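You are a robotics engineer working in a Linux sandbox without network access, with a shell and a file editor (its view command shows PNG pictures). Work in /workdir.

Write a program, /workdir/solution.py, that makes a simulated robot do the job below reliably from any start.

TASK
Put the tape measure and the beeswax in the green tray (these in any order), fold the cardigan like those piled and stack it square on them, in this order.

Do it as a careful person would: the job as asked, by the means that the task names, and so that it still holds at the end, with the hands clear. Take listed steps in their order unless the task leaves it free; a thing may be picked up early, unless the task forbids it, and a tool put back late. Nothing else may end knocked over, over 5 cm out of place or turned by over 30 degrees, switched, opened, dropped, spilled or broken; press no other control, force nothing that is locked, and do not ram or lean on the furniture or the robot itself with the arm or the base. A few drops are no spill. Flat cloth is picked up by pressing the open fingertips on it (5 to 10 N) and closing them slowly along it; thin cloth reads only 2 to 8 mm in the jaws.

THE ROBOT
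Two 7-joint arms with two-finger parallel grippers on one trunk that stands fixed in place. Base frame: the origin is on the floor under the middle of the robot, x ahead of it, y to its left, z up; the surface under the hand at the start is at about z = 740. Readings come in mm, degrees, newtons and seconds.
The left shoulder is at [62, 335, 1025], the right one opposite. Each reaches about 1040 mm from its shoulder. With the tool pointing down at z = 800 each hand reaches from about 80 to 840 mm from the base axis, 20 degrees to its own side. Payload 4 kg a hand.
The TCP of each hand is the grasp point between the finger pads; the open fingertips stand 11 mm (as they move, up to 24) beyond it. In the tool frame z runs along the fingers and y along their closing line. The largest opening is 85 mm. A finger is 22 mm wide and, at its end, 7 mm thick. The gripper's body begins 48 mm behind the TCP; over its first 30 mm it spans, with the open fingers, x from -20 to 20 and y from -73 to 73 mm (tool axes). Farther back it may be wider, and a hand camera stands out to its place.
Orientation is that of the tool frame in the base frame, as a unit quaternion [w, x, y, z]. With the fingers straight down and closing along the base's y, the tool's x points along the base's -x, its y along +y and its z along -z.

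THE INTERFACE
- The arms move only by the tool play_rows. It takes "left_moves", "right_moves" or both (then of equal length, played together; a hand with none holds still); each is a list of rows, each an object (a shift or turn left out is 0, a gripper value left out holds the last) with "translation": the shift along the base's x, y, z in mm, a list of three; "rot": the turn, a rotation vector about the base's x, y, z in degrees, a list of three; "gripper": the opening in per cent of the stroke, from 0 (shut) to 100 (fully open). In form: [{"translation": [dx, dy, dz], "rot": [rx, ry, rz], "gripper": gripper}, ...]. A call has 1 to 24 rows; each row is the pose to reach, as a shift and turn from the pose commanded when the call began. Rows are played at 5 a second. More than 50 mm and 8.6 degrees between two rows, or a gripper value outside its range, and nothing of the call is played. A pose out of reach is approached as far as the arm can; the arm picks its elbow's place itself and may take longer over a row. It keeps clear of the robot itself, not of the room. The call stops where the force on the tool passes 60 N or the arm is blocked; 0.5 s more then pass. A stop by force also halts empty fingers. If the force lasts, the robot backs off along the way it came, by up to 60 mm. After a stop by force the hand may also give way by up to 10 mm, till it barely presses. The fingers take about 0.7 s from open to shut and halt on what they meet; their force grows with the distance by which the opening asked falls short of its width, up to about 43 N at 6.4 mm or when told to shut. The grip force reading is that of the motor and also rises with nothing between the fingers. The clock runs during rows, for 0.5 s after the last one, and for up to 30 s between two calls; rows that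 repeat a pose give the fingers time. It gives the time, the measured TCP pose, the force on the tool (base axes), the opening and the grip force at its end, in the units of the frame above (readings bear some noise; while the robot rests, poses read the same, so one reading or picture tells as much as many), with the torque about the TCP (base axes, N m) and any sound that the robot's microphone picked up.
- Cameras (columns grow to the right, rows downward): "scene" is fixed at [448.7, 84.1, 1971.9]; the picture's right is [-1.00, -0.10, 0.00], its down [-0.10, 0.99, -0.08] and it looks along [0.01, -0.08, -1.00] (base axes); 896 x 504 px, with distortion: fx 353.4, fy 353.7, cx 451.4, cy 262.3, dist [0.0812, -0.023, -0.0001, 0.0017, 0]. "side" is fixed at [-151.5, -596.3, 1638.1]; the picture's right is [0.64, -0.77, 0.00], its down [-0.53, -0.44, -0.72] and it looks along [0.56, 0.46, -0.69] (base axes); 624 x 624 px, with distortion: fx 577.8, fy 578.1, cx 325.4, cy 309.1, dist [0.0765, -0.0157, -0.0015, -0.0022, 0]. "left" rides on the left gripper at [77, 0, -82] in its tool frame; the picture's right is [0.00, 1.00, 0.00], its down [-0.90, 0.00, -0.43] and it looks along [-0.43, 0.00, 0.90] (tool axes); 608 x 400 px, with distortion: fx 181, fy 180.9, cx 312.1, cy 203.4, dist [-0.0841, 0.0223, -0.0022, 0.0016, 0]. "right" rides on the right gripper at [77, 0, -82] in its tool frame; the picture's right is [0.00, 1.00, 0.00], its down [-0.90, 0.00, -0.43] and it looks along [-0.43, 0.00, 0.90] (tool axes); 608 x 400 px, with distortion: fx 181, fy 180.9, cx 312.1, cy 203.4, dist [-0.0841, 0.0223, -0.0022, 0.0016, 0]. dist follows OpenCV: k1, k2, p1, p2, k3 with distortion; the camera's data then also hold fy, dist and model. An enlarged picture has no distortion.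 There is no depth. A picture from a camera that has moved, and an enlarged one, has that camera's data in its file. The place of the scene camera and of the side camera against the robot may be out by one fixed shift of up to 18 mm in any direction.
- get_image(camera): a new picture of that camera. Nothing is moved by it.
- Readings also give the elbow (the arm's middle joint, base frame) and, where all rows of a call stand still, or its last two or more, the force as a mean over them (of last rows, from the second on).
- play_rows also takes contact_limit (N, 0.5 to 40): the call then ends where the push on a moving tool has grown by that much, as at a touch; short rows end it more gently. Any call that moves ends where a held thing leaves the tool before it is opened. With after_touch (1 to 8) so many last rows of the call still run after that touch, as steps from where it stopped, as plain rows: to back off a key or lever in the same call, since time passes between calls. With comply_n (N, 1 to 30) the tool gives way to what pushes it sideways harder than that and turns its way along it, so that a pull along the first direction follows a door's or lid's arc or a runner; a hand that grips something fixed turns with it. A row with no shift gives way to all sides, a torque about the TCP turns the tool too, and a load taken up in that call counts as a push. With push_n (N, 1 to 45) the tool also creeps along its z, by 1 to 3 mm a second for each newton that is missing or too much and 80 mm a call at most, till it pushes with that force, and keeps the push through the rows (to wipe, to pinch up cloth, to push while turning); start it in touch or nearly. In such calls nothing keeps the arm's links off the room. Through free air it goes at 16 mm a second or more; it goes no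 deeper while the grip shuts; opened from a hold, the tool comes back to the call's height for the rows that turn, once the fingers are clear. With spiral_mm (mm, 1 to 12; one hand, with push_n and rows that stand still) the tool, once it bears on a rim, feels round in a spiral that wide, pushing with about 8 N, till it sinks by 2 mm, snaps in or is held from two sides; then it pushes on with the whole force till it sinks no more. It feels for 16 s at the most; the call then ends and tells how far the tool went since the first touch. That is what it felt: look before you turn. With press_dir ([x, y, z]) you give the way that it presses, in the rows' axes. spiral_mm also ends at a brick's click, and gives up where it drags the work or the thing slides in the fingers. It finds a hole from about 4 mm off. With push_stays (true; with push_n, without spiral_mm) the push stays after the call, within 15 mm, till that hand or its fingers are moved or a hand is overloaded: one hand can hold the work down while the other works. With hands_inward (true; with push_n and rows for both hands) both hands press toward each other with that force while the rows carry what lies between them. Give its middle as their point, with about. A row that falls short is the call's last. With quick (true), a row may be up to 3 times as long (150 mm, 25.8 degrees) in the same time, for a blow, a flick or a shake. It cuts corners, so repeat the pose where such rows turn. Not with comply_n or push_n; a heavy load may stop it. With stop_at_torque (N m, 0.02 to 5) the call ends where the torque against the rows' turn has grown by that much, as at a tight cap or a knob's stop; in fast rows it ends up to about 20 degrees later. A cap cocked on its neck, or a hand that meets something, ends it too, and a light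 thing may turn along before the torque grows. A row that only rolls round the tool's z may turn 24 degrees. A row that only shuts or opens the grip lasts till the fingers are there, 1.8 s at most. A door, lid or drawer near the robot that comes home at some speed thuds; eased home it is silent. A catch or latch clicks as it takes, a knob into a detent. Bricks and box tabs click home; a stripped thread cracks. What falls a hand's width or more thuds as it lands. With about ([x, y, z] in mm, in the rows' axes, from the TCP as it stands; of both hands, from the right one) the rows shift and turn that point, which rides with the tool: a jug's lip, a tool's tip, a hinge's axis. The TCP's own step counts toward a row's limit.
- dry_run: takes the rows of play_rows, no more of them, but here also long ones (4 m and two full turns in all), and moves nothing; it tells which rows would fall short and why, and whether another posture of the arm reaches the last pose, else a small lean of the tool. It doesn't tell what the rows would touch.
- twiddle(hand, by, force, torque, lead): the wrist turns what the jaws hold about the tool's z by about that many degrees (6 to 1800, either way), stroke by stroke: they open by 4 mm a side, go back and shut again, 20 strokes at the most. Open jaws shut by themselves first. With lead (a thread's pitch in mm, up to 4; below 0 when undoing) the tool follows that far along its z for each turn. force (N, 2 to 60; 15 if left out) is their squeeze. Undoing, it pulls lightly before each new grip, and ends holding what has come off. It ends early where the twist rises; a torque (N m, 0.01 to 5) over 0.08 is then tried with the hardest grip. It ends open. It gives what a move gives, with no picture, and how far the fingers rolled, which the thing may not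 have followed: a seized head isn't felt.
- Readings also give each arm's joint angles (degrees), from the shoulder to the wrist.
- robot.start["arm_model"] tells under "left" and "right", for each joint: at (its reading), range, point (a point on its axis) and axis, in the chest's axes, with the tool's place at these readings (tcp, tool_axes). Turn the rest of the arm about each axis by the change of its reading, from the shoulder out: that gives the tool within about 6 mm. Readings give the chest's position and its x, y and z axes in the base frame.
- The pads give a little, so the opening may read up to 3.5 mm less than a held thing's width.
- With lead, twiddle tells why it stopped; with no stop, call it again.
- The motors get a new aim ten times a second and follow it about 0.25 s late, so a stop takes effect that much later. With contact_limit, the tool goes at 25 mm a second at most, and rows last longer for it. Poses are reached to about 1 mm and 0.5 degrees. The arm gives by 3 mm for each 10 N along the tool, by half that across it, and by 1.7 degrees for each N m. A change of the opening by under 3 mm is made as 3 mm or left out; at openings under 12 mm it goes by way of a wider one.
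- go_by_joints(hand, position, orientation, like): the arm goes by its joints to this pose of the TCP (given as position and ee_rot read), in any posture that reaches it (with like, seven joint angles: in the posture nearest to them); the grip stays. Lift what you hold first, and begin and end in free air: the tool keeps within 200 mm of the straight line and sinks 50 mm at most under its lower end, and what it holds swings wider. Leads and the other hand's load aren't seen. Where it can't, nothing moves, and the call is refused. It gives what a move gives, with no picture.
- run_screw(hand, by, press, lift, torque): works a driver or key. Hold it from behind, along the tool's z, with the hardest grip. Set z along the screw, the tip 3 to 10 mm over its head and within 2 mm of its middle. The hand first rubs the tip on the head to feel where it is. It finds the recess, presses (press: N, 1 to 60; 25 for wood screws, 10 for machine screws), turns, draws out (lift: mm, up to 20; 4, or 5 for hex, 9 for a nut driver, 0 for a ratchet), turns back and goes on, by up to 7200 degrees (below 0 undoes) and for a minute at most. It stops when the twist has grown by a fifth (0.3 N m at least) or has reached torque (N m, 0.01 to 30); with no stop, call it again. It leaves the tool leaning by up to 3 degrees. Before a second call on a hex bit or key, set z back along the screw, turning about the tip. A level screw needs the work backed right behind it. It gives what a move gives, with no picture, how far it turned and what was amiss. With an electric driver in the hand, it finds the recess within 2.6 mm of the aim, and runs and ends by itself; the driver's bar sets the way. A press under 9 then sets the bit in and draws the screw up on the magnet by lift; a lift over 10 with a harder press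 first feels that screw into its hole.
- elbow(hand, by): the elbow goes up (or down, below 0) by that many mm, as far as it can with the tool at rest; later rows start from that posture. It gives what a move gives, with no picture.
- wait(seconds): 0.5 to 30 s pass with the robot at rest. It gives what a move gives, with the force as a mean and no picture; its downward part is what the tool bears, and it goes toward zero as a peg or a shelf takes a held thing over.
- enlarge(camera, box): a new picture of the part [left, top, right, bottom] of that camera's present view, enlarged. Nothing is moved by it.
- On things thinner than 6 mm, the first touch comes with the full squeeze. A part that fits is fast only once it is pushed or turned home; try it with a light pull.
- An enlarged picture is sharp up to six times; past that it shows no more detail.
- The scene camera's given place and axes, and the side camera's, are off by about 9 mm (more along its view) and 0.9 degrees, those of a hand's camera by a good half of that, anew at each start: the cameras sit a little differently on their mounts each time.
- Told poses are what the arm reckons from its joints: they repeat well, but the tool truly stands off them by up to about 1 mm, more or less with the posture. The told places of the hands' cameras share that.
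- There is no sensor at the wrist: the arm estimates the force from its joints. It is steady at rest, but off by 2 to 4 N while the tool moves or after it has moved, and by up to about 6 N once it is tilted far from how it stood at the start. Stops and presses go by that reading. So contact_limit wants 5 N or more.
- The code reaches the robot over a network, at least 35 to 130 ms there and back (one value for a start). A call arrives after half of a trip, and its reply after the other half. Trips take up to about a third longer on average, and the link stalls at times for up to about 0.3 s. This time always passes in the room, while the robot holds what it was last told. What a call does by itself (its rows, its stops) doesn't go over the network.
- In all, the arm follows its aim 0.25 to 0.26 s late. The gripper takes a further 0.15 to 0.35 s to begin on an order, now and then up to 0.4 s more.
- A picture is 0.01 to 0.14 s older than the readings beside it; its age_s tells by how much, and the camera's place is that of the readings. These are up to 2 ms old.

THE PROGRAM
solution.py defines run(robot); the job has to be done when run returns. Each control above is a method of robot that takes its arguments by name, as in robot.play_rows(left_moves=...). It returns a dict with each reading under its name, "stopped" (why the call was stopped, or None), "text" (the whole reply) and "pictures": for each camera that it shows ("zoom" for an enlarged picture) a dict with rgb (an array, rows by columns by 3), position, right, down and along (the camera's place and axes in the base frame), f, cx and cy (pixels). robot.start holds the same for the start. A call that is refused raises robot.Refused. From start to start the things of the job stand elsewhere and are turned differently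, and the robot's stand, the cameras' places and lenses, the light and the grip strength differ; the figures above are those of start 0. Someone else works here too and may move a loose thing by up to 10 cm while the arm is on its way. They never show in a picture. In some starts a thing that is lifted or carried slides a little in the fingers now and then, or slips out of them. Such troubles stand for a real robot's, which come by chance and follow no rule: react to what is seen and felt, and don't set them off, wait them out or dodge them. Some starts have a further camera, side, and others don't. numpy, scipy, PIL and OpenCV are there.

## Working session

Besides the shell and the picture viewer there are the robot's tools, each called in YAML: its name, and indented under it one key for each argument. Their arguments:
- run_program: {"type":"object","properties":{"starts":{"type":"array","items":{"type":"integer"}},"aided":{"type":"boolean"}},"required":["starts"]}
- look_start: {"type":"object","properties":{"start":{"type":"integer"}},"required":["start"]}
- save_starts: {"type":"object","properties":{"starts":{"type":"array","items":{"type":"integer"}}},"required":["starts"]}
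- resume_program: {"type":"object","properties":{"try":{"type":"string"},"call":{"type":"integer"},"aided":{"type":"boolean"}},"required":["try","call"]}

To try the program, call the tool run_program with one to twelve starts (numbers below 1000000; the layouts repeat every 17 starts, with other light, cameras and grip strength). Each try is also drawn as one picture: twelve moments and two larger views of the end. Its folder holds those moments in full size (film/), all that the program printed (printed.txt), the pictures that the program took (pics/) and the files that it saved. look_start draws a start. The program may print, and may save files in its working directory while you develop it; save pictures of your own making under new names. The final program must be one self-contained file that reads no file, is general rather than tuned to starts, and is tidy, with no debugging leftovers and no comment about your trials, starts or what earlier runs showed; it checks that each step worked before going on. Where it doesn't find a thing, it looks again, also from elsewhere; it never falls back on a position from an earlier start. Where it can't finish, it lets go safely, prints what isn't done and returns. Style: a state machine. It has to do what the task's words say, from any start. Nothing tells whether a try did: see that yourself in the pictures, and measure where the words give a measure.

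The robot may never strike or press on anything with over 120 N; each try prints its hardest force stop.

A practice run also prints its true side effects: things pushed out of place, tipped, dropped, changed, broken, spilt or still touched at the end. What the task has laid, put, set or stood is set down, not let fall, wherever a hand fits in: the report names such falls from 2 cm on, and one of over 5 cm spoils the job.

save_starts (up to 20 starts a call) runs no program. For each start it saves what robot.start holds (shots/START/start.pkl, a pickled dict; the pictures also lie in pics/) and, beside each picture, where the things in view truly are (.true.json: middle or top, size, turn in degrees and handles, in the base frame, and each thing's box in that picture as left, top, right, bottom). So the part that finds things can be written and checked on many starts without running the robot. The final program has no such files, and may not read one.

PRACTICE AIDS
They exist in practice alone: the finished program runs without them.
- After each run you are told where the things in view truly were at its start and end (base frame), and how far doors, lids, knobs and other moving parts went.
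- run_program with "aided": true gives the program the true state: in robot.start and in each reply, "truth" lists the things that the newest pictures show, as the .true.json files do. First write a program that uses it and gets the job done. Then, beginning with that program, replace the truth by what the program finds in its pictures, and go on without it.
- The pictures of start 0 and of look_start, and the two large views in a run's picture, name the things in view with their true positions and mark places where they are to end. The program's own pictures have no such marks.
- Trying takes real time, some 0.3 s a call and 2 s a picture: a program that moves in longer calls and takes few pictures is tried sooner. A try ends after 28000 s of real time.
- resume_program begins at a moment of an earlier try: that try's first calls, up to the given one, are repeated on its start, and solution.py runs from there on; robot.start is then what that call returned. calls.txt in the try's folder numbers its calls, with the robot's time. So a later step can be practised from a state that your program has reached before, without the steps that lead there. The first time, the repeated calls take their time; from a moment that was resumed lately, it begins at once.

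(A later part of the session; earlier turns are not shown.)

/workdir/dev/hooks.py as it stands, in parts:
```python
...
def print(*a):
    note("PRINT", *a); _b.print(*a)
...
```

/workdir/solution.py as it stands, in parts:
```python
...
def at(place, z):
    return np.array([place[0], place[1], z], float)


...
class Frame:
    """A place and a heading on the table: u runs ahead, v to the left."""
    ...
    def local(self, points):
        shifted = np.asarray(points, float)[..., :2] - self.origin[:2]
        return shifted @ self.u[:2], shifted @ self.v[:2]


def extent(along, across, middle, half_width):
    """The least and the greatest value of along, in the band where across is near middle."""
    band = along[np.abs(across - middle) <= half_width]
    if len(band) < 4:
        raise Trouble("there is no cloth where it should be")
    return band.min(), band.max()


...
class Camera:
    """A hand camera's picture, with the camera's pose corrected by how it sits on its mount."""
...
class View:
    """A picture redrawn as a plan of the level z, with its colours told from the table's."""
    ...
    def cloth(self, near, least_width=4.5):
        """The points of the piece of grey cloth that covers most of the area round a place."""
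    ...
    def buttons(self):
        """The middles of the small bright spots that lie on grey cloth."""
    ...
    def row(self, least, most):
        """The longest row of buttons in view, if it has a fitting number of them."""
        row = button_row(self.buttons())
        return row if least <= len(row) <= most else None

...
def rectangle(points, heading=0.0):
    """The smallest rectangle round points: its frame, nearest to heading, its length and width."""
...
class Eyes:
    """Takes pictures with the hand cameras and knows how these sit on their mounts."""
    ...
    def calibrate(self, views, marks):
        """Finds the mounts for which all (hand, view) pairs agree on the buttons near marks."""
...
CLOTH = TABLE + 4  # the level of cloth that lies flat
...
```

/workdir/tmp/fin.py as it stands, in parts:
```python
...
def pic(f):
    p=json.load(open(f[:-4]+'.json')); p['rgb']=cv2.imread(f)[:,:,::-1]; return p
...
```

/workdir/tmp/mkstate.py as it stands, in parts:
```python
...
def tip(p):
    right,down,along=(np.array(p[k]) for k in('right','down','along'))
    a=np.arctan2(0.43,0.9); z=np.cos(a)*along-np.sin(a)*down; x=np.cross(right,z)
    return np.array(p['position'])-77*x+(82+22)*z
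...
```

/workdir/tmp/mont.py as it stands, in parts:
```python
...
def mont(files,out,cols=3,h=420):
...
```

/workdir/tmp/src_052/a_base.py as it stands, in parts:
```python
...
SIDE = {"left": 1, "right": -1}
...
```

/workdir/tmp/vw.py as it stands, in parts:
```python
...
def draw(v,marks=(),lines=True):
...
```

run_program:
  starts: [113,114,115,116,117,119,121,122,125,127,129,135]
  aided: false

```text
start 113: the program ran to its end; ended at 305 s after 188 calls; force stops 0; side effects: none; picture: runs/052_start113/film.png
truly, at the start (base frame, mm): tape measure middle [409.0, -470.0, 751.0], turned 73.0 degrees; green tray top [739.0, -513.0, 745.0], turned 10.0 degrees; beeswax middle [453.0, -372.0, 750.0], turned 89.0 degrees; grey cardigan middle [574.0, -140.0, 742.0], its own corners (two of the hem, then the upper outer ends) [[478.0, 215.0, 746.0], [467.0, -491.0, 746.0], [713.0, -306.0, 741.0], [718.0, 22.0, 741.0]], the middle of its top edge [757.0, -143.0, 742.0], 100% lying open; folded cardigan middle [740.0, 184.0, 778.0], turned -89.0 degrees; folded cardigan middle [746.0, 192.0, 753.0], turned -91.0 degrees
truly, at the end (base frame, mm): tape measure middle [732.0, -476.0, 756.0], turned 83.0 degrees; green tray top [739.0, -513.0, 745.0], turned 10.0 degrees; beeswax middle [745.0, -548.0, 755.0], turned 99.0 degrees; grey cardigan middle [730.0, 178.0, 811.0], its own corners (two of the hem, then the upper outer ends) [[743.0, 201.0, 822.0], [763.0, 160.0, 813.0], [794.0, 169.0, 807.0], [789.0, 212.0, 814.0]], the middle of its top edge [797.0, 184.0, 801.0], 20% lying open; folded cardigan middle [740.0, 184.0, 778.0], turned -89.0 degrees; folded cardigan middle [746.0, 192.0, 753.0], turned -91.0 degrees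; green tray middle [739.0, -513.0, 752.0], turned 10.0 degrees; orange shorts middle [675.0, -694.0, 782.0], its own corners (two of the hem, then the upper outer ends) [[627.0, -667.0, 741.0], [662.0, -751.0, 741.0], [713.0, -719.0, 744.0], [712.0, -669.0, 741.0]], the middle of its top edge [749.0, -675.0, 742.0], 19% lying open; small neck band middle [900.0, 148.0, 742.0], its own corners [[865.0, 68.0, 741.0], [931.0, 68.0, 741.0], [934.0, 69.0, 742.0], [868.0, 68.0, 743.0]], 56% lying open

start 114: the program ran to its end; ended at 258 s after 169 calls; force stops 0; side effects: none; picture: runs/052_start114/film.png
truly, at the start (base frame, mm): tape measure middle [386.0, -411.0, 751.0], turned 7.0 degrees; green tray top [725.0, -448.0, 745.0], turned 2.0 degrees; beeswax middle [432.0, -306.0, 750.0], turned 85.0 degrees; grey cardigan middle [574.0, -90.0, 742.0], its own corners (two of the hem, then the upper outer ends) [[458.0, 258.0, 746.0], [489.0, -447.0, 746.0], [723.0, -248.0, 741.0], [708.0, 80.0, 741.0]], the middle of its top edge [757.0, -82.0, 742.0], 100% lying open; green tray middle [725.0, -448.0, 752.0], turned 2.0 degrees
truly, at the end (base frame, mm): tape measure middle [722.0, -413.0, 756.0], turned 9.0 degrees; green tray top [725.0, -448.0, 745.0], turned 2.0 degrees; beeswax middle [724.0, -484.0, 755.0], turned 86.0 degrees; grey cardigan middle [730.0, 241.0, 808.0], its own corners (two of the hem, then the upper outer ends) [[756.0, 249.0, 803.0], [765.0, 217.0, 813.0], [797.0, 217.0, 814.0], [771.0, 264.0, 796.0]], the middle of its top edge [808.0, 232.0, 800.0], 22% lying open; folded cardigan middle [743.0, 240.0, 778.0], turned -87.0 degrees; folded cardigan middle [747.0, 248.0, 753.0], turned -90.0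 degrees; green tray middle [725.0, -448.0, 752.0], turned 2.0 degrees; orange shorts middle [675.0, -644.0, 782.0], its own corners (two of the hem, then the upper outer ends) [[627.0, -617.0, 741.0], [662.0, -701.0, 741.0], [713.0, -669.0, 744.0], [712.0, -619.0, 741.0]], the middle of its top edge [749.0, -625.0, 742.0], 19% lying open; small neck band middle [900.0, 198.0, 742.0], its own corners [[865.0, 118.0, 741.0], [931.0, 118.0, 741.0], [934.0, 119.0, 742.0], [868.0, 118.0, 743.0]], 56% lying open

start 115: the program ran to its end; ended at 272 s after 190 calls; force stops 0; side effects: none; picture: runs/052_start115/film.png
truly, at the start (base frame, mm): tape measure middle [392.0, -325.0, 751.0], turned 84.0 degrees; green tray top [684.0, -369.0, 745.0], turned -6.0 degrees; beeswax middle [405.0, -225.0, 750.0], turned 77.0 degrees; grey cardigan middle [524.0, 10.0, 742.0], its own corners (two of the hem, then the upper outer ends) [[414.0, 360.0, 746.0], [432.0, -346.0, 746.0], [670.0, -151.0, 741.0], [661.0, 178.0, 741.0]], the middle of its top edge [707.0, 15.0, 742.0], 100% lying open; folded cardigan middle [690.0, 334.0, 778.0], turned -89.0 degrees; folded cardigan middle [696.0, 342.0, 753.0], turned -91.0 degrees
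truly, at the end (base frame, mm): tape measure middle [688.0, -331.0, 756.0], turned 47.0 degrees; green tray top [684.0, -369.0, 745.0], turned -6.0 degrees; beeswax middle [680.0, -404.0, 755.0], turned 54.0 degrees; grey cardigan middle [675.0, 338.0, 807.0], its own corners (two of the hem, then the upper outer ends) [[717.0, 347.0, 799.0], [712.0, 331.0, 809.0], [736.0, 314.0, 804.0], [719.0, 355.0, 798.0]], the middle of its top edge [757.0, 328.0, 809.0], 22% lying open; folded cardigan middle [690.0, 334.0, 778.0], turned -89.0 degrees; folded cardigan middle [696.0, 342.0, 753.0], turned -91.0 degrees; orange shorts middle [625.0, -544.0, 782.0], its own corners (two of the hem, then the upper outer ends) [[577.0, -517.0, 741.0], [612.0, -601.0, 741.0], [663.0, -569.0, 744.0], [662.0, -519.0, 741.0]], the middle of its top edge [699.0, -525.0, 742.0], 19% lying open; green tray middle [684.0, -369.0, 752.0], turned -6.0 degrees; small neck band middle [850.0, 298.0, 742.0], its own corners [[815.0, 218.0, 741.0], [881.0, 218.0, 741.0], [884.0, 219.0, 742.0], [818.0, 218.0, 743.0]], 56% lying open
put_away: the arm was stopped: stopped in row 1 (right hand): the held thing left the tool; the commanded pose is now the measured one
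put_away: the arm was stopped: stopped in row 7 (right hand): the held thing left the tool; the commanded pose is now the measured one

start 116: the program ran to its end; ended at 267 s after 172 calls; force stops 0; side effects: none; picture: runs/052_start116/film.png
truly, at the start (base frame, mm): tape measure middle [262.0, -289.0, 751.0], turned 122.0 degrees; green tray top [635.0, -297.0, 745.0], turned 20.0 degrees; beeswax middle [354.0, -199.0, 750.0], turned 79.0 degrees; grey cardigan middle [474.0, 60.0, 742.0], its own corners (two of the hem, then the upper outer ends) [[390.0, 418.0, 746.0], [356.0, -287.0, 746.0], [607.0, -111.0, 741.0], [623.0, 218.0, 741.0]], the middle of its top edge [657.0, 51.0, 742.0], 100% lying open; folded cardigan middle [640.0, 383.0, 778.0], turned -89.0 degrees; folded cardigan middle [646.0, 391.0, 753.0], turned -91.0 degrees; green tray middle [635.0, -297.0, 752.0], turned 20.0 degrees; small neck band middle [800.0, 347.0, 742.0], its own corners [[765.0, 268.0, 741.0], [831.0, 267.0, 741.0], [834.0, 268.0, 742.0], [768.0, 268.0, 743.0]], 56% lying open
truly, at the end (base frame, mm): tape measure middle [621.0, -263.0, 756.0], turned 142.0 degrees; green tray top [636.0, -297.0, 745.0], turned 20.0 degrees; beeswax middle [648.0, -331.0, 755.0], turned 98.0 degrees; grey cardigan middle [634.0, 395.0, 811.0], its own corners (two of the hem, then the upper outer ends) [[662.0, 392.0, 816.0], [678.0, 374.0, 816.0], [703.0, 334.0, 802.0], [695.0, 422.0, 806.0]], the middle of its top edge [706.0, 380.0, 799.0], 19% lying open; folded cardigan middle [640.0, 383.0, 778.0], turned -89.0 degrees; folded cardigan middle [646.0, 391.0, 753.0], turned -91.0 degrees; green tray middle [636.0, -297.0, 752.0],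 turned 20.0 degrees; orange shorts middle [575.0, -495.0, 782.0], its own corners (two of the hem, then the upper outer ends) [[527.0, -467.0, 741.0], [561.0, -551.0, 741.0], [613.0, -519.0, 744.0], [612.0, -470.0, 741.0]], the middle of its top edge [649.0, -475.0, 742.0], 19% lying open; small neck band middle [800.0, 347.0, 742.0], its own corners [[765.0, 268.0, 741.0], [831.0, 267.0, 741.0], [834.0, 268.0, 742.0], [768.0, 268.0, 743.0]], 56% lying open

start 117: the program ran to its end; ended at 269 s after 175 calls; force stops 0; side effects: none; picture: runs/052_start117/film.png
truly, at the start (base frame, mm): tape measure middle [351.0, -333.0, 751.0], turned 62.0 degrees; green tray top [679.0, -369.0, 745.0], turned -6.0 degrees; beeswax middle [393.0, -223.0, 750.0], turned 106.0 degrees; grey cardigan middle [524.0, 9.0, 742.0], its own corners (two of the hem, then the upper outer ends) [[394.0, 353.0, 746.0], [452.0, -351.0, 746.0], [678.0, -143.0, 741.0], [652.0, 185.0, 741.0]], the middle of its top edge [707.0, 24.0, 742.0], 100% lying open; folded cardigan middle [690.0, 333.0, 778.0], turned -89.0 degrees; folded cardigan middle [696.0, 341.0, 753.0], turned -91.0 degrees; green tray middle [679.0, -369.0, 752.0], turned -6.0 degrees
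truly, at the end (base frame, mm): tape measure middle [682.0, -330.0, 756.0], turned 56.0 degrees; green tray top [679.0, -369.0, 745.0], turned -6.0 degrees; beeswax middle [676.0, -404.0, 755.0], turned 101.0 degrees; grey cardigan middle [684.0, 332.0, 810.0], its own corners (two of the hem, then the upper outer ends) [[706.0, 353.0, 817.0], [725.0, 318.0, 816.0], [758.0, 315.0, 811.0], [739.0, 356.0, 802.0]], the middle of its top edge [759.0, 326.0, 805.0], 18% lying open; folded cardigan middle [690.0, 333.0, 778.0], turned -89.0 degrees; folded cardigan middle [696.0, 341.0, 753.0], turned -91.0 degrees; orange shorts middle [625.0, -545.0, 782.0], its own corners (two of the hem, then the upper outer ends) [[577.0, -517.0, 741.0], [611.0, -601.0, 741.0], [663.0, -569.0, 744.0], [662.0, -520.0, 741.0]], the middle of its top edge [699.0, -525.0, 742.0], 19% lying open; green tray middle [679.0, -369.0, 752.0], turned -6.0 degrees; small neck band middle [850.0, 297.0, 742.0], its own corners [[815.0, 218.0, 741.0], [881.0, 217.0, 741.0], [884.0, 218.0, 742.0], [818.0, 218.0, 743.0]], 56% lying open

start 119: the program ran to its end; ended at 265 s after 166 calls; force stops 0; side effects: none; picture: runs/052_start119/film.png
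truly, at the start (base frame, mm): tape measure middle [284.0, -422.0, 751.0], turned 179.0 degrees; green tray top [611.0, -452.0, 745.0], turned 8.0 degrees; beeswax middle [345.0, -347.0, 750.0], turned 96.0 degrees; grey cardigan middle [474.0, -90.0, 742.0], its own corners (two of the hem, then the upper outer ends) [[357.0, 258.0, 746.0], [389.0, -447.0, 746.0], [623.0, -248.0, 741.0], [608.0, 80.0, 741.0]], the middle of its top edge [657.0, -82.0, 742.0], 100% lying open; folded cardigan middle [640.0, 234.0, 778.0], turned -89.0 degrees; folded cardigan middle [646.0, 242.0, 753.0], turned -91.0 degrees; green tray middle [611.0, -452.0, 752.0], turned 8.0 degrees; orange shorts middle [575.0, -644.0, 782.0], its own corners (two of the hem, then the upper outer ends) [[527.0, -617.0, 741.0], [562.0, -701.0, 741.0], [613.0, -669.0, 744.0], [612.0, -619.0, 741.0]], the middle of its top edge [649.0, -625.0, 742.0], 19% lying open; small neck band middle [800.0, 198.0, 742.0], its own corners [[765.0, 118.0, 741.0], [831.0, 118.0, 741.0], [834.0, 119.0, 742.0], [768.0, 118.0, 743.0]], 56% lying open
truly, at the end (base frame, mm): tape measure middle [604.0, -416.0, 756.0], turned -174.0 degrees; green tray top [611.0, -452.0, 745.0], turned 8.0 degrees; beeswax middle [617.0, -487.0, 755.0], turned 107.0 degrees; grey cardigan middle [632.0, 230.0, 809.0], its own corners (two of the hem, then the upper outer ends) [[667.0, 249.0, 816.0], [674.0, 231.0, 814.0], [696.0, 215.0, 806.0], [692.0, 252.0, 807.0]], the middle of its top edge [702.0, 231.0, 800.0], 20% lying open; folded cardigan middle [640.0, 234.0, 778.0], turned -89.0 degrees; folded cardigan middle [646.0, 242.0, 753.0], turned -91.0 degrees; green tray middle [611.0, -452.0, 752.0], turned 8.0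 degrees; orange shorts middle [575.0, -644.0, 782.0], its own corners (two of the hem, then the upper outer ends) [[527.0, -617.0, 741.0], [562.0, -701.0, 741.0], [613.0, -669.0, 744.0], [612.0, -619.0, 741.0]], the middle of its top edge [649.0, -625.0, 742.0], 19% lying open; small neck band middle [800.0, 198.0, 742.0], its own corners [[765.0, 118.0, 741.0], [831.0, 118.0, 741.0], [834.0, 119.0, 742.0], [768.0, 118.0, 743.0]], 56% lying open

start 121: the program ran to its end; ended at 295 s after 185 calls; force stops 0; side effects: none; picture: runs/052_start121/film.png
truly, at the start (base frame, mm): tape measure middle [485.0, -254.0, 751.0], turned -30.0 degrees; green tray top [758.0, -299.0, 745.0], turned 3.0 degrees; beeswax middle [473.0, -162.0, 750.0], turned 96.0 degrees; grey cardigan middle [624.0, 60.0, 742.0], its own corners (two of the hem, then the upper outer ends) [[499.0, 405.0, 746.0], [547.0, -299.0, 746.0], [776.0, -95.0, 741.0], [754.0, 233.0, 741.0]], the middle of its top edge [807.0, 72.0, 742.0], 100% lying open
truly, at the end (base frame, mm): tape measure middle [756.0, -261.0, 756.0], turned -26.0 degrees; green tray top [758.0, -299.0, 745.0], turned 3.0 degrees; beeswax middle [760.0, -335.0, 755.0], turned 99.0 degrees; grey cardigan middle [785.0, 395.0, 809.0], its own corners (two of the hem, then the upper outer ends) [[815.0, 426.0, 802.0], [843.0, 370.0, 818.0], [854.0, 370.0, 814.0], [813.0, 413.0, 798.0]], the middle of its top edge [857.0, 389.0, 797.0], 21% lying open; folded cardigan middle [790.0, 384.0, 778.0], turned -89.0 degrees; folded cardigan middle [795.0, 392.0, 753.0], turned -91.0 degrees; green tray middle [758.0, -299.0, 752.0], turned 3.0 degrees; orange shorts middle [725.0, -494.0, 782.0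], its own corners (two of the hem, then the upper outer ends) [[677.0, -467.0, 741.0], [712.0, -551.0, 741.0], [763.0, -519.0, 744.0], [762.0, -469.0, 741.0]], the middle of its top edge [799.0, -475.0, 742.0], 19% lying open; small neck band middle [950.0, 348.0, 742.0], its own corners [[915.0, 268.0, 741.0], [981.0, 268.0, 741.0], [984.0, 269.0, 742.0], [918.0, 268.0, 743.0]], 56% lying open

start 122: the program ran to its end; ended at 256 s after 169 calls; force stops 0; side effects: none; picture: runs/052_start122/film.png
truly, at the start (base frame, mm): tape measure middle [438.0, -428.0, 751.0], turned -63.0 degrees; green tray top [734.0, -451.0, 745.0], turned -16.0 degrees; beeswax middle [446.0, -312.0, 750.0], turned 94.0 degrees; grey cardigan middle [574.0, -90.0, 742.0], its own corners (two of the hem, then the upper outer ends) [[463.0, 260.0, 746.0], [483.0, -446.0, 746.0], [720.0, -250.0, 741.0], [711.0, 78.0, 741.0]], the middle of its top edge [757.0, -85.0, 742.0], 100% lying open; folded cardigan middle [740.0, 233.0, 778.0], turned -89.0 degrees; folded cardigan middle [746.0, 241.0, 753.0], turned -91.0 degrees
truly, at the end (base frame, mm): tape measure middle [744.0, -416.0, 756.0], turned -109.0 degrees; green tray top [734.0, -451.0, 745.0], turned -16.0 degrees; beeswax middle [724.0, -485.0, 755.0], turned 78.0 degrees; grey cardigan middle [730.0, 230.0, 809.0], its own corners (two of the hem, then the upper outer ends) [[760.0, 245.0, 817.0], [762.0, 200.0, 811.0], [786.0, 203.0, 806.0], [789.0, 254.0, 815.0]], the middle of its top edge [805.0, 225.0, 802.0], 21% lying open; folded cardigan middle [740.0, 233.0, 778.0], turned -89.0 degrees; folded cardigan middle [746.0, 241.0, 753.0], turned -91.0 degrees; green tray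 middle [734.0, -451.0, 752.0], turned -16.0 degrees; orange shorts middle [675.0, -645.0, 782.0], its own corners (two of the hem, then the upper outer ends) [[627.0, -617.0, 741.0], [661.0, -701.0, 741.0], [713.0, -669.0, 744.0], [712.0, -620.0, 741.0]], the middle of its top edge [749.0, -625.0, 742.0], 19% lying open; small neck band middle [900.0, 197.0, 742.0], its own corners [[865.0, 118.0, 741.0], [931.0, 117.0, 741.0], [934.0, 118.0, 742.0], [868.0, 118.0, 743.0]], 56% lying open

start 125: the program ran to its end; ended at 257 s after 169 calls; force stops 0; side effects: none; picture: runs/052_start125/film.png
truly, at the start (base frame, mm): tape measure middle [460.0, -409.0, 751.0], turned 83.0 degrees; green tray top [765.0, -447.0, 745.0], turned -1.0 degrees; beeswax middle [479.0, -309.0, 750.0], turned 96.0 degrees; grey cardigan middle [624.0, -90.0, 742.0], its own corners (two of the hem, then the upper outer ends) [[493.0, 253.0, 746.0], [554.0, -451.0, 746.0], [779.0, -242.0, 741.0], [751.0, 86.0, 741.0]], the middle of its top edge [807.0, -74.0, 742.0], 100% lying open
truly, at the end (base frame, mm): tape measure middle [765.0, -410.0, 756.0], turned 82.0 degrees; green tray top [765.0, -447.0, 745.0], turned -1.0 degrees; beeswax middle [763.0, -482.0, 755.0], turned 95.0 degrees; grey cardigan middle [780.0, 243.0, 810.0], its own corners (two of the hem, then the upper outer ends) [[810.0, 248.0, 803.0], [745.0, 258.0, 811.0], [862.0, 192.0, 818.0], [842.0, 277.0, 802.0]], the middle of its top edge [864.0, 219.0, 811.0], 20% lying open; folded cardigan middle [790.0, 234.0, 778.0], turned -89.0 degrees; folded cardigan middle [796.0, 242.0, 753.0], turned -91.0 degrees; green tray middle [765.0, -447.0, 752.0], turned -1.0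 degrees; orange shorts middle [725.0, -644.0, 782.0], its own corners (two of the hem, then the upper outer ends) [[677.0, -617.0, 741.0], [712.0, -701.0, 741.0], [763.0, -669.0, 744.0], [762.0, -619.0, 741.0]], the middle of its top edge [799.0, -625.0, 742.0], 19% lying open; small neck band middle [950.0, 198.0, 742.0], its own corners [[915.0, 118.0, 741.0], [981.0, 118.0, 741.0], [984.0, 119.0, 742.0], [918.0, 118.0, 743.0]], 56% lying open

start 127: the program ran to its end; ended at 240 s after 161 calls; force stops 0; side effects: none; picture: runs/052_start127/film.png
truly, at the start (base frame, mm): tape measure middle [439.0, -356.0, 751.0], turned 49.0 degrees; green tray top [715.0, -420.0, 745.0], turned 7.0 degrees; beeswax middle [425.0, -278.0, 750.0], turned 72.0 degrees; grey cardigan middle [574.0, -40.0, 742.0], its own corners (two of the hem, then the upper outer ends) [[440.0, 302.0, 746.0], [507.0, -401.0, 746.0], [730.0, -191.0, 741.0], [699.0, 136.0, 741.0]], the middle of its top edge [756.0, -23.0, 742.0], 100% lying open
truly, at the end (base frame, mm): tape measure middle [709.0, -384.0, 756.0], turned 55.0 degrees; green tray top [715.0, -420.0, 745.0], turned 7.0 degrees; beeswax middle [719.0, -455.0, 755.0], turned 79.0 degrees; grey cardigan middle [731.0, 291.0, 807.0], its own corners (two of the hem, then the upper outer ends) [[763.0, 314.0, 806.0], [768.0, 270.0, 813.0], [794.0, 264.0, 807.0], [791.0, 321.0, 807.0]], the middle of its top edge [807.0, 285.0, 803.0], 23% lying open; folded cardigan middle [740.0, 284.0, 778.0], turned -89.0 degrees; orange shorts middle [675.0, -594.0, 782.0], its own corners (two of the hem, then the upper outer ends) [[627.0, -567.0, 741.0], [662.0, -651.0, 741.0], [713.0, -619.0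, 744.0], [712.0, -569.0, 741.0]], the middle of its top edge [749.0, -575.0, 742.0], 19% lying open; folded cardigan middle [746.0, 292.0, 753.0], turned -91.0 degrees; green tray middle [715.0, -420.0, 752.0], turned 7.0 degrees; small neck band middle [900.0, 248.0, 742.0], its own corners [[865.0, 168.0, 741.0], [931.0, 168.0, 741.0], [934.0, 169.0, 742.0], [868.0, 168.0, 743.0]], 56% lying open

start 129: the program ran to its end; ended at 271 s after 176 calls; force stops 0; side effects: none; picture: runs/052_start129/film.png
truly, at the start (base frame, mm): tape measure middle [316.0, -454.0, 751.0], turned -130.0 degrees; green tray top [632.0, -516.0, 745.0], turned 9.0 degrees; beeswax middle [313.0, -378.0, 750.0], turned 88.0 degrees; grey cardigan middle [474.0, -140.0, 742.0], its own corners (two of the hem, then the upper outer ends) [[389.0, 217.0, 746.0], [357.0, -488.0, 746.0], [608.0, -310.0, 741.0], [623.0, 18.0, 741.0]], the middle of its top edge [657.0, -148.0, 742.0], 100% lying open; folded cardigan middle [640.0, 184.0, 778.0], turned -89.0 degrees; folded cardigan middle [646.0, 192.0, 753.0], turned -91.0 degrees; green tray middle [632.0, -516.0, 752.0], turned 9.0 degrees
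truly, at the end (base frame, mm): tape measure middle [624.0, -478.0, 756.0], turned -136.0 degrees; green tray top [632.0, -516.0, 745.0], turned 9.0 degrees; beeswax middle [637.0, -551.0, 755.0], turned 96.0 degrees; grey cardigan middle [628.0, 177.0, 809.0], its own corners (two of the hem, then the upper outer ends) [[660.0, 188.0, 804.0], [664.0, 154.0, 810.0], [670.0, 156.0, 804.0], [693.0, 203.0, 809.0]], the middle of its top edge [706.0, 175.0, 802.0], 20% lying open; folded cardigan middle [640.0, 184.0, 778.0], turned -89.0 degrees; folded cardigan middle [646.0, 192.0, 753.0], turned -91.0 degrees; orange shorts middle [575.0, -694.0, 782.0], its own corners (two of the hem, then the upper outer ends) [[527.0, -667.0, 741.0], [562.0, -751.0, 741.0], [613.0, -719.0, 744.0], [612.0, -669.0, 741.0]], the middle of its top edge [649.0, -675.0, 742.0], 19% lying open; green tray middle [632.0, -516.0, 752.0], turned 9.0 degrees; small neck band middle [800.0, 148.0, 742.0], its own corners [[765.0, 68.0, 741.0], [831.0, 68.0, 741.0], [834.0, 69.0, 742.0], [768.0, 68.0, 743.0]], 56% lying open

start 135: the program ran to its end; ended at 324 s after 201 calls; force stops 0; side effects: none; picture: runs/052_start135/film.png
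truly, at the start (base frame, mm): tape measure middle [406.0, -394.0, 751.0], turned -60.0 degrees; green tray top [738.0, -408.0, 745.0], turned -1.0 degrees; beeswax middle [444.0, -271.0, 750.0], turned 108.0 degrees; grey cardigan middle [588.0, -39.0, 743.0], its own corners (two of the hem, then the upper outer ends) [[711.0, -375.0, 750.0], [653.0, 320.0, 745.0], [431.0, 110.0, 741.0], [464.0, -217.0, 741.0]], the middle of its top edge [406.0, -58.0, 742.0], 100% lying open; folded cardigan middle [740.0, 284.0, 778.0], turned -89.0 degrees
truly, at the end (base frame, mm): tape measure middle [739.0, -372.0, 756.0], turned -62.0 degrees; green tray top [738.0, -408.0, 745.0], turned -1.0 degrees; beeswax middle [736.0, -444.0, 755.0], turned 107.0 degrees; grey cardigan middle [729.0, 290.0, 809.0], its own corners (two of the hem, then the upper outer ends) [[684.0, 291.0, 822.0], [761.0, 268.0, 808.0], [794.0, 265.0, 807.0], [786.0, 330.0, 808.0]], the middle of its top edge [806.0, 288.0, 803.0], 21% lying open; folded cardigan middle [740.0, 284.0, 778.0], turned -89.0 degrees; folded cardigan middle [746.0, 292.0, 753.0], turned -91.0 degrees; green tray middle [738.0, -408.0, 752.0], turned -1.0 degrees; orange shorts middle [675.0, -594.0, 782.0], its own corners (two of the hem, then the upper outer ends) [[627.0, -567.0, 741.0], [662.0, -651.0, 741.0], [713.0, -619.0, 744.0], [712.0, -569.0, 741.0]], the middle of its top edge [749.0, -575.0, 742.0], 19% lying open; small neck band middle [900.0, 248.0, 742.0], its own corners [[865.0, 168.0, 741.0], [931.0, 168.0, 741.0], [934.0, 169.0, 742.0], [868.0, 168.0, 743.0]], 56% lying open
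```

```bash
cd /workdir; python3 tmp/fin.py 052
```

```text
start113 pile 168x162 near [-84, -84, -79] far [72, 75, 75] sides [(-93, 73), (-88, 79), (-85, 81)] buttons [[-46, 0], [23, 4]] 
start114 pile 175x168 near [-86, -87, -83] far [89, 87, 86] sides [(-89, 88), (-84, 87), (-83, 86)] buttons [[-50, -1], [21, -6]] 
start115 pile 174x168 near [-90, -93, -87] far [78, 79, 78] sides [(-88, 91), (-90, 90), (-94, 88)] buttons [[-47, 4], [22, -3]] put_away: the arm was stopped: stopped in row 1 (right hand)
start116 pile 174x170 near [-84, -85, -81] far [81, 81, 78] sides [(-76, 102), (-79, 91), (-97, 93)] buttons [[-45, 19], [29, 7]] 
start117 pile 172x166 near [-85, -81, -76] far [79, 85, 91] sides [(-79, 76), (-76, 78), (-79, 84)] buttons [[-41, -2], [29, -1]] 
start119 pile 166x160 near [-79, -79, -76] far [79, 78, 84] sides [(-85, 75), (-82, 73), (-84, 79)] buttons [[-39, 2], [26, 2]] 
start121 pile 178x172 near [-87, -82, -82] far [90, 130, 130] sides [(-85, 106), (-81, 100), (-81, 96)] buttons [[-35, 9], [36, 11]] 
start122 pile 170x166 near [-79, -82, -84] far [91, 85, 85] sides [(-87, 84), (-82, 82), (-88, 79)] buttons [[-41, 7], [27, -1]] 
start125 pile 174x170 near [-85, -85, -81] far [87, 87, 91] sides [(-76, 97), (-79, 90), (-99, 76)] buttons [[-42, 2], [29, -8]] 
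start127 pile 176x168 near [-84, -87, -85] far [91, 81, 79] sides [(-85, 100), (-88, 100), (-94, 97)] buttons [[-44, 14], [27, 10]] 
start129 pile 170x164 near [-82, -84, -85] far [81, 78, 85] sides [(-90, 76), (-87, 79), (-90, 81)] buttons [[-50, -7], [21, -11]] 
start135 pile 172x166 near [-81, -79, -79] far [85, 81, 82] sides [(-93, 99), (-79, 94), (-78, 102)] buttons [[-31, 7], [35, 7]] 
```

View /workdir/tmp/a.png

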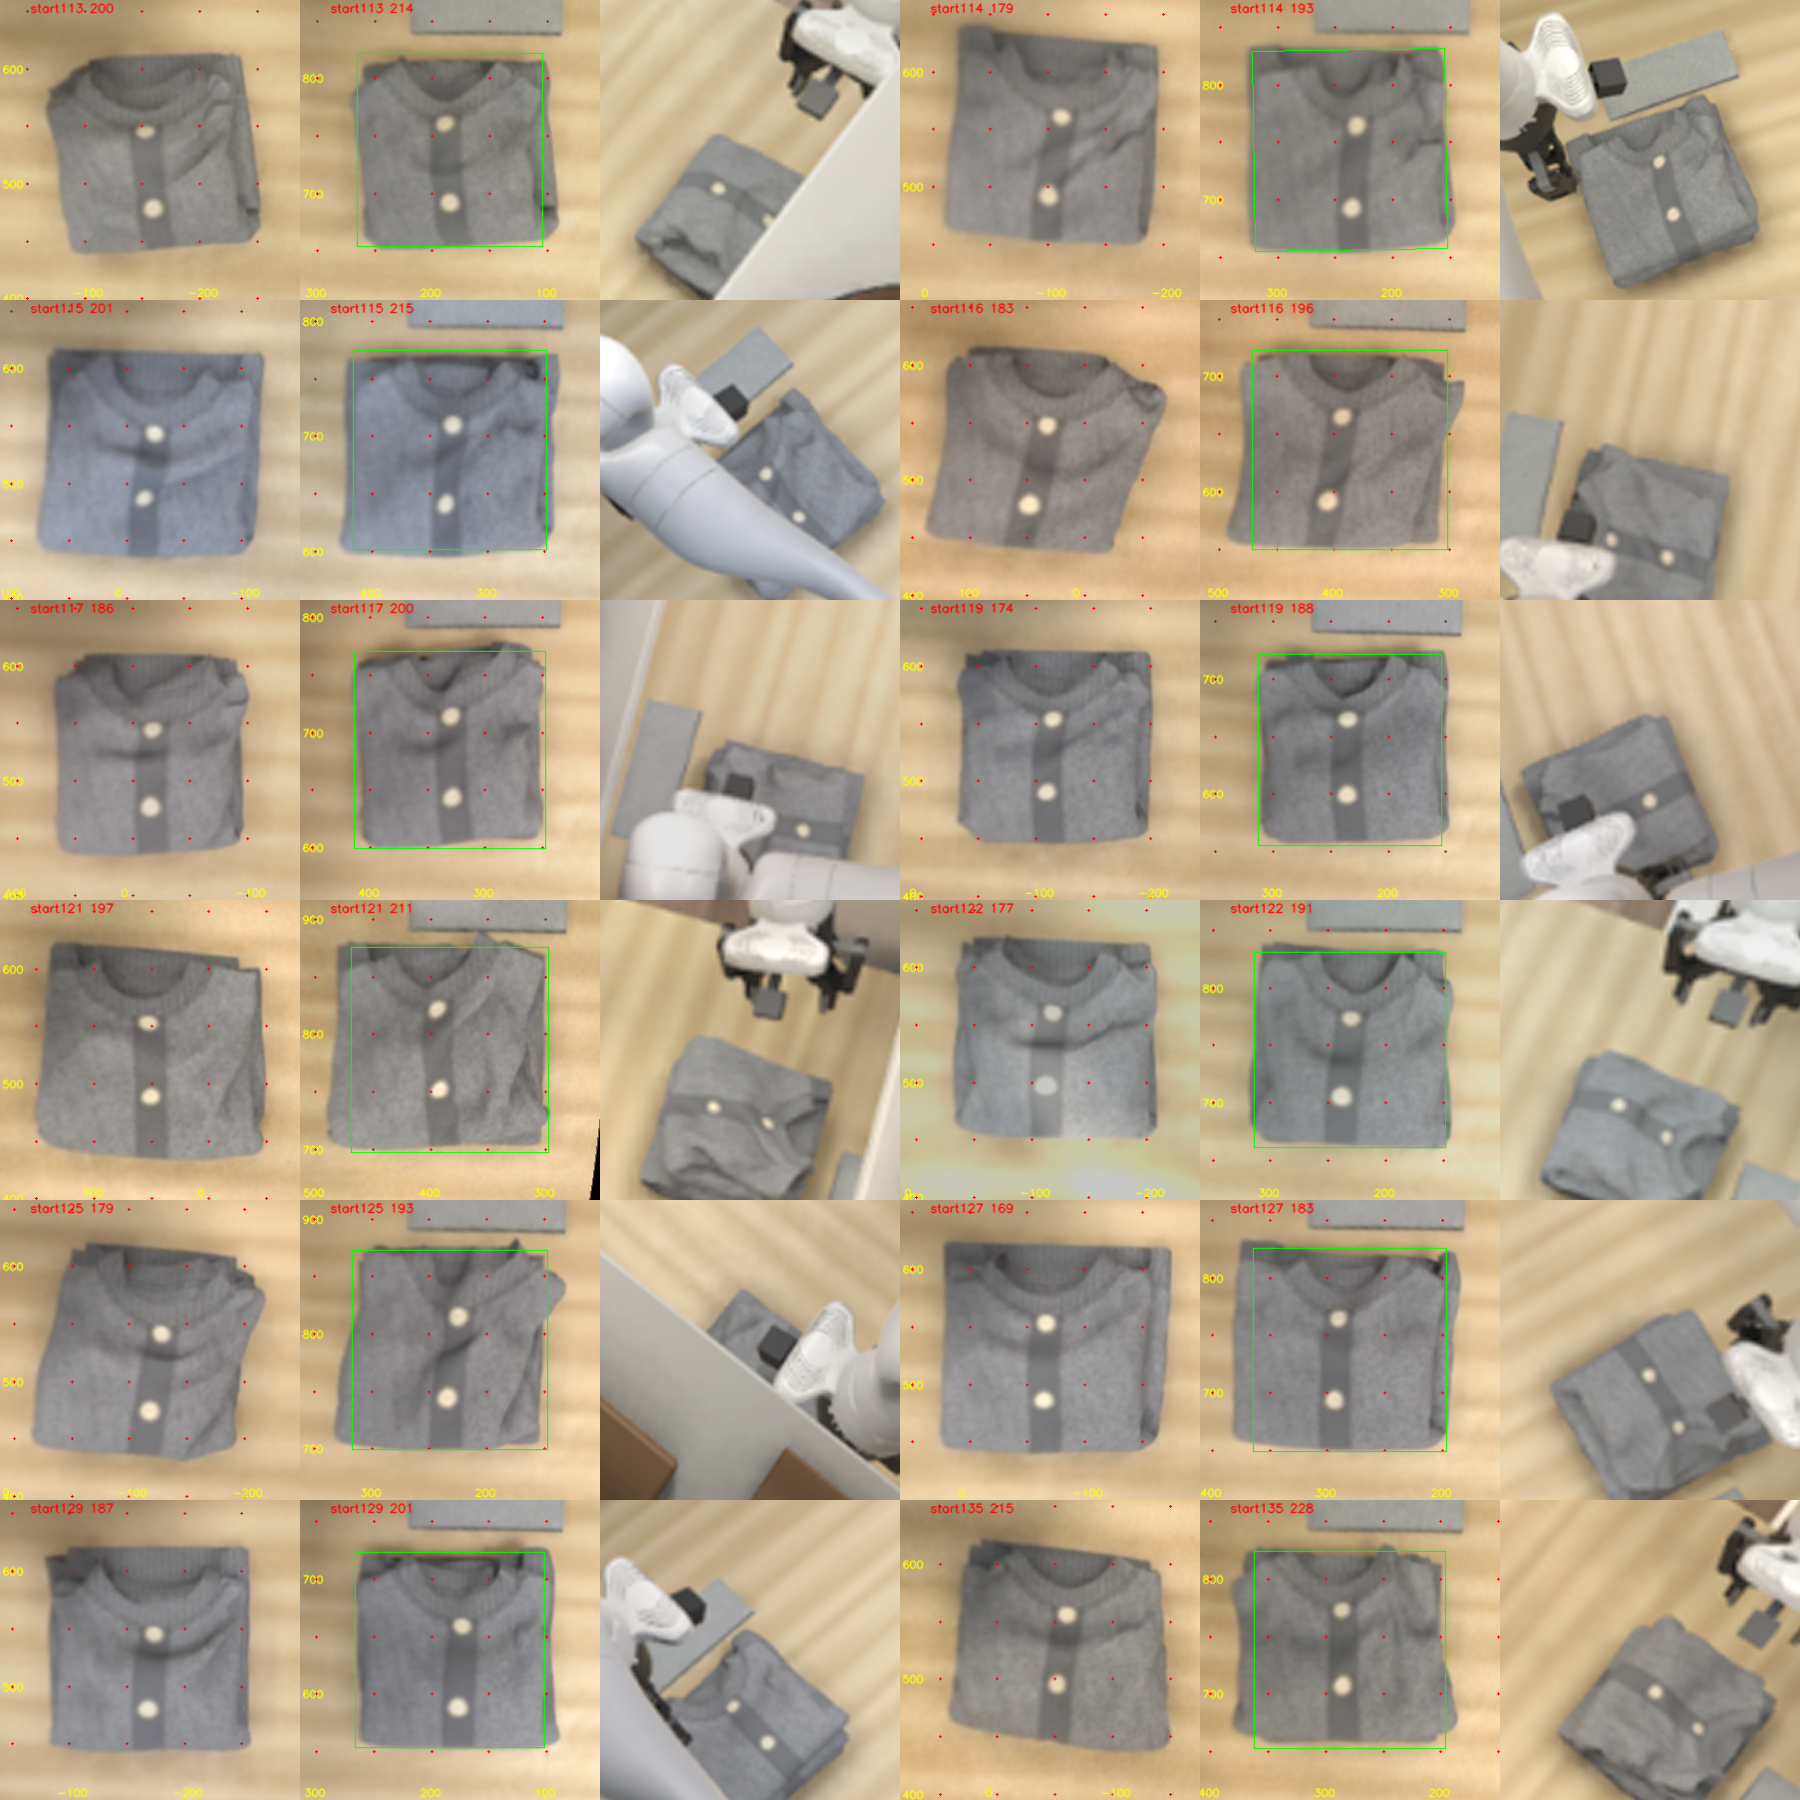

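```bash
cd /workdir && cmp solution.py runs/052_start113/solution.py && echo same; cat > tmp/meas.py <<'E'
"""meas.py RUN : measures the end state of final-build tries with the cameras calibrated from their own pictures"""
exec(open('/workdir/tmp/mkstate.py').read().split("for t in sys.argv")[0])
def load(d):
    fs=sorted(glob.glob(d+'/pics/*_left.png')+glob.glob(d+'/pics/*_right.png'))[2:]
    hand=lambda f:'left' if f.endswith('left.png') else 'right'
    P=[pic(f) for f in fs]; i=0
    while (row:=View(Camera(P[i],85),CLOTH,tip(P[i])+[0,57,0],340).row(4,9)) is None: i+=1
    mid=at(row.mean(0),0); e=Eyes(None)
    e.calibrate([(hand(fs[k]),View(Camera(P[k],85),CLOTH,mid,300)) for k in range(i+1,i+9)],row)
    def V(k,z,c,r,cell=1.5):
        v=View(Camera(P[k],30,e.mounts[hand(fs[k])]),z,c,r,0,cell); v.name=d.split('start')[-1]+' '+fs[k].split('/')[-1][:3]; return v
    return fs,P,V,max(k for k,f in enumerate(fs) if f.endswith('left.png'))
def shape(pts):
    """the rectangle of the median edges that fits best, and how far cloth stands out beyond it"""
    best=None
    for h in range(-14,15):
        f=Frame(pts.mean(0),h); u,v=f.local(pts)
        eu=np.array([extent(u,v,s,3) for s in range(-60,61,10)]); ev=np.array([extent(v,u,s,3) for s in range(-60,51,10)])
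        mu,mv=np.median(eu,0),np.median(ev,0); cost=np.abs(eu-mu).mean()+np.abs(ev-mv).mean()
        if best is None or cost<best[0]: best=(cost,h,np.ptp(mu),np.ptp(mv),max(mu[0]-u.min(),u.max()-mu[1],mv[0]-v.min(),v.max()-mv[1]))
    return best[1:]
if __name__=='__main__':
  ims=[]
  for d in sorted(x for a in sys.argv[1:] for x in glob.glob(f'/workdir/runs/{a}*')):
    fs,P,V,last=load(d); c=tip(P[last])-[0,57,0]
    vp=V(last-4,781,c,200); f,l,w=rectangle(vp.cloth(c,40))
    ve=V(last,803,f.origin,200); pts=ve.cloth(f.origin,12); u,v=f.local(pts); keep=u<108; pts,u,v=pts[keep],u[keep],v[keep]
    g,L,W=rectangle(pts); h,ml,mw,out=shape(pts)
    print(d[-3:],'pile %.0fx%.0f | box %.0fx%.0f turn %.0f fill %.2f | core %.0fx%.0f out %.0f | edges u %.0f %.0f v %.0f %.0f'%(l,w,L,W,g.heading-f.heading,len(pts)*2.25/L/W,ml,mw,out,u.min(),u.max(),v.min(),v.max()),np.array(f.local(ve.buttons())).T.round().astype(int).tolist())
E
python3 tmp/meas.py 052
```

```text
same
113 pile 174x168 | box 169x177 turn 4 fill 0.93 | core 164x172 out 5 | edges u -88 79 v -96 88 [[-47, 0], [24, 5]]
114 pile 173x169 | box 177x177 turn -2 fill 0.94 | core 174x170 out 5 | edges u -88 92 v -89 88 [[-50, -1], [21, -8]]
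115 pile 174x168 | box 174x189 turn 0 fill 0.93 | core 171x180 out 4 | edges u -92 82 v -94 96 [[-47, 4], [22, -2]]
116 pile 172x168 | box 168x197 turn -2 fill 0.88 | core 165x172 out 16 | edges u -84 84 v -98 103 [[-44, 18], [29, 6]]
117 pile 172x167 | box 172x166 turn 3 fill 0.91 | core 166x156 out 9 | edges u -84 92 v -83 82 [[-41, -3], [30, -2]]
119 pile 172x167 | box 170x170 turn 2 fill 0.95 | core 164x165 out 4 | edges u -83 90 v -88 84 [[-40, 3], [27, 3]]
121 pile 174x169 | box 194x198 turn -1 fill 0.81 | core 188x175 out 18 | edges u -84 108 v -98 102 [[-33, 9], [35, 11]]
122 pile 174x168 | box 174x177 turn -2 fill 0.94 | core 170x170 out 4 | edges u -86 92 v -90 86 [[-42, 7], [27, -2]]
125 pile 172x168 | box 185x183 turn -6 fill 0.85 | core 171x168 out 17 | edges u -86 90 v -98 97 [[-41, 2], [29, -7]]
127 pile 174x166 | box 174x192 turn -3 fill 0.94 | core 167x187 out 6 | edges u -86 91 v -94 100 [[-43, 14], [26, 11]]
129 pile 172x167 | box 174x173 turn 2 fill 0.93 | core 164x168 out 9 | edges u -84 90 v -95 82 [[-49, -7], [22, -10]]
135 pile 174x168 | box 170x194 turn 1 fill 0.90 | core 162x178 out 11 | edges u -82 90 v -94 102 [[-31, 6], [35, 6]]
```

```bash
cd /workdir && cat > tmp/seq2.py <<'E'
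"""seq2.py TRY... : strip, both hem views, packet on table (calibrated)"""
exec(open('/workdir/tmp/meas.py').read().split("if __name__=='__main__':\n  ims")[0])
ims=[];H=340
for t in sys.argv[1:]:
    fs,P,V,last=load(f'/workdir/runs/{t}')
    c=tip(P[last-9])+[0,57,0]; y=c[1]
    tl,tr=tip(P[last-8]),tip(P[last-7]); print(t,'tips',tl,tr,'origin',tip(P[last-3])-[0,57,0],'lift',tip(P[last-2]),tip(P[last-1]))
    ims.append(draw(V(last-9,746,[590,y],200,400/H),lines=False))
    ims.append(draw(V(last-8,744,[540,y],130,260/H),lines=False))
    ims.append(draw(V(last-7,744,[540,y],130,260/H),lines=False))
    ims.append(draw(V(last-3,755,[540,y],130,260/H),lines=False))
mont(ims,'/workdir/tmp/a.png',4,H)
E
python3 tmp/seq2.py 052_start116 052_start125 052_start113 047_start105
```

```text
052_start116 tips [487.5 117.6 885.9] [479.2 -25.4 882.8] origin [526.8  30.7 940. ] lift [524.2  95.9 805. ] [505.5 -26.1 805.9]
052_start125 tips [483.5 -33.  884.7] [ 481.1 -166.   887.1] origin [ 528.8 -117.7  939.5] lift [521.2 -59.8 802.7] [ 510. -178.  805.]
052_start113 tips [481.1 -96.6 884.2] [ 484.4 -228.   886.3] origin [ 530.8 -156.4  939. ] lift [ 510.6 -100.5  803.7] [ 524.6 -220.5  803. ]
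047_start105 tips [478.4 -56.2 893.7] [ 478.1 -173.   887.1] origin [ 531.2 -111.5  940.2] lift [550.8 -38.1 805. ] [ 521.5 -155.7  805.3]
```

View /workdir/tmp/a.png

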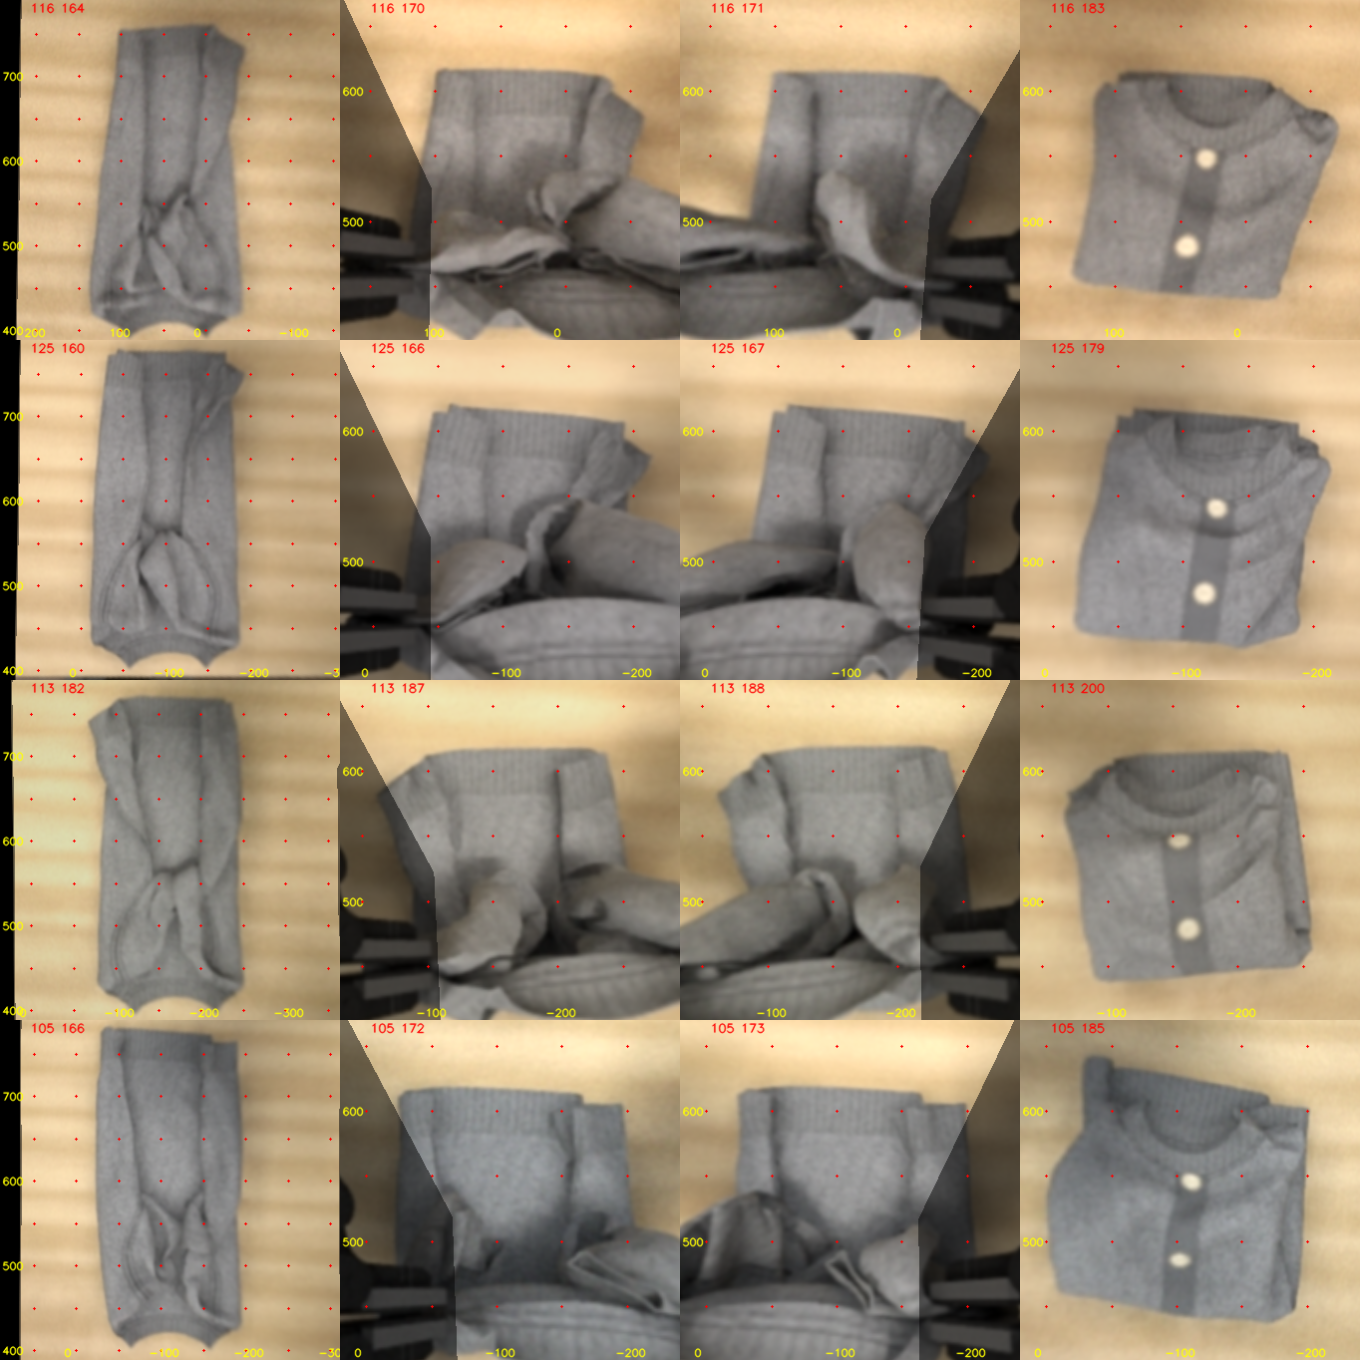

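```bash
cd /workdir && cat > tmp/seq3.py <<'E'
"""seq3.py TRY:hand... : the outline views of one side (calibrated), lower part only"""
exec(open('/workdir/tmp/meas.py').read().split("if __name__=='__main__':\n  ims")[0])
rows=[];H=300
for a in sys.argv[1:]:
    t,hand=a.split(':'); fs,P,V,last=load(f'/workdir/runs/{t}')
    c=tip(P[last-9])+[0,57,0]; y=c[1]; s=SIDE[hand]; ims=[]
    for k in range(last-9):
        q=tip(P[k])-[0,57*s,0]
        if fs[k].endswith(hand+'.png') and abs(q[0]-c[0])<3 and abs(q[1]-y-50*s)<3 and abs(q[2]-1000)<8:
            ims.append(draw(V(k,746,[650,y+40*s],135,270/H),lines=False))
    ims=ims[-5:]; ims+=[np.zeros_like(ims[0])]*(5-len(ims)); rows+=ims
mont(rows,'/workdir/tmp/a.png',5,H)
E
python3 tmp/seq3.py 052_start116:right 052_start125:right 052_start113:left 047_start103:left 052_start117:right
```

```text
(no output)
```

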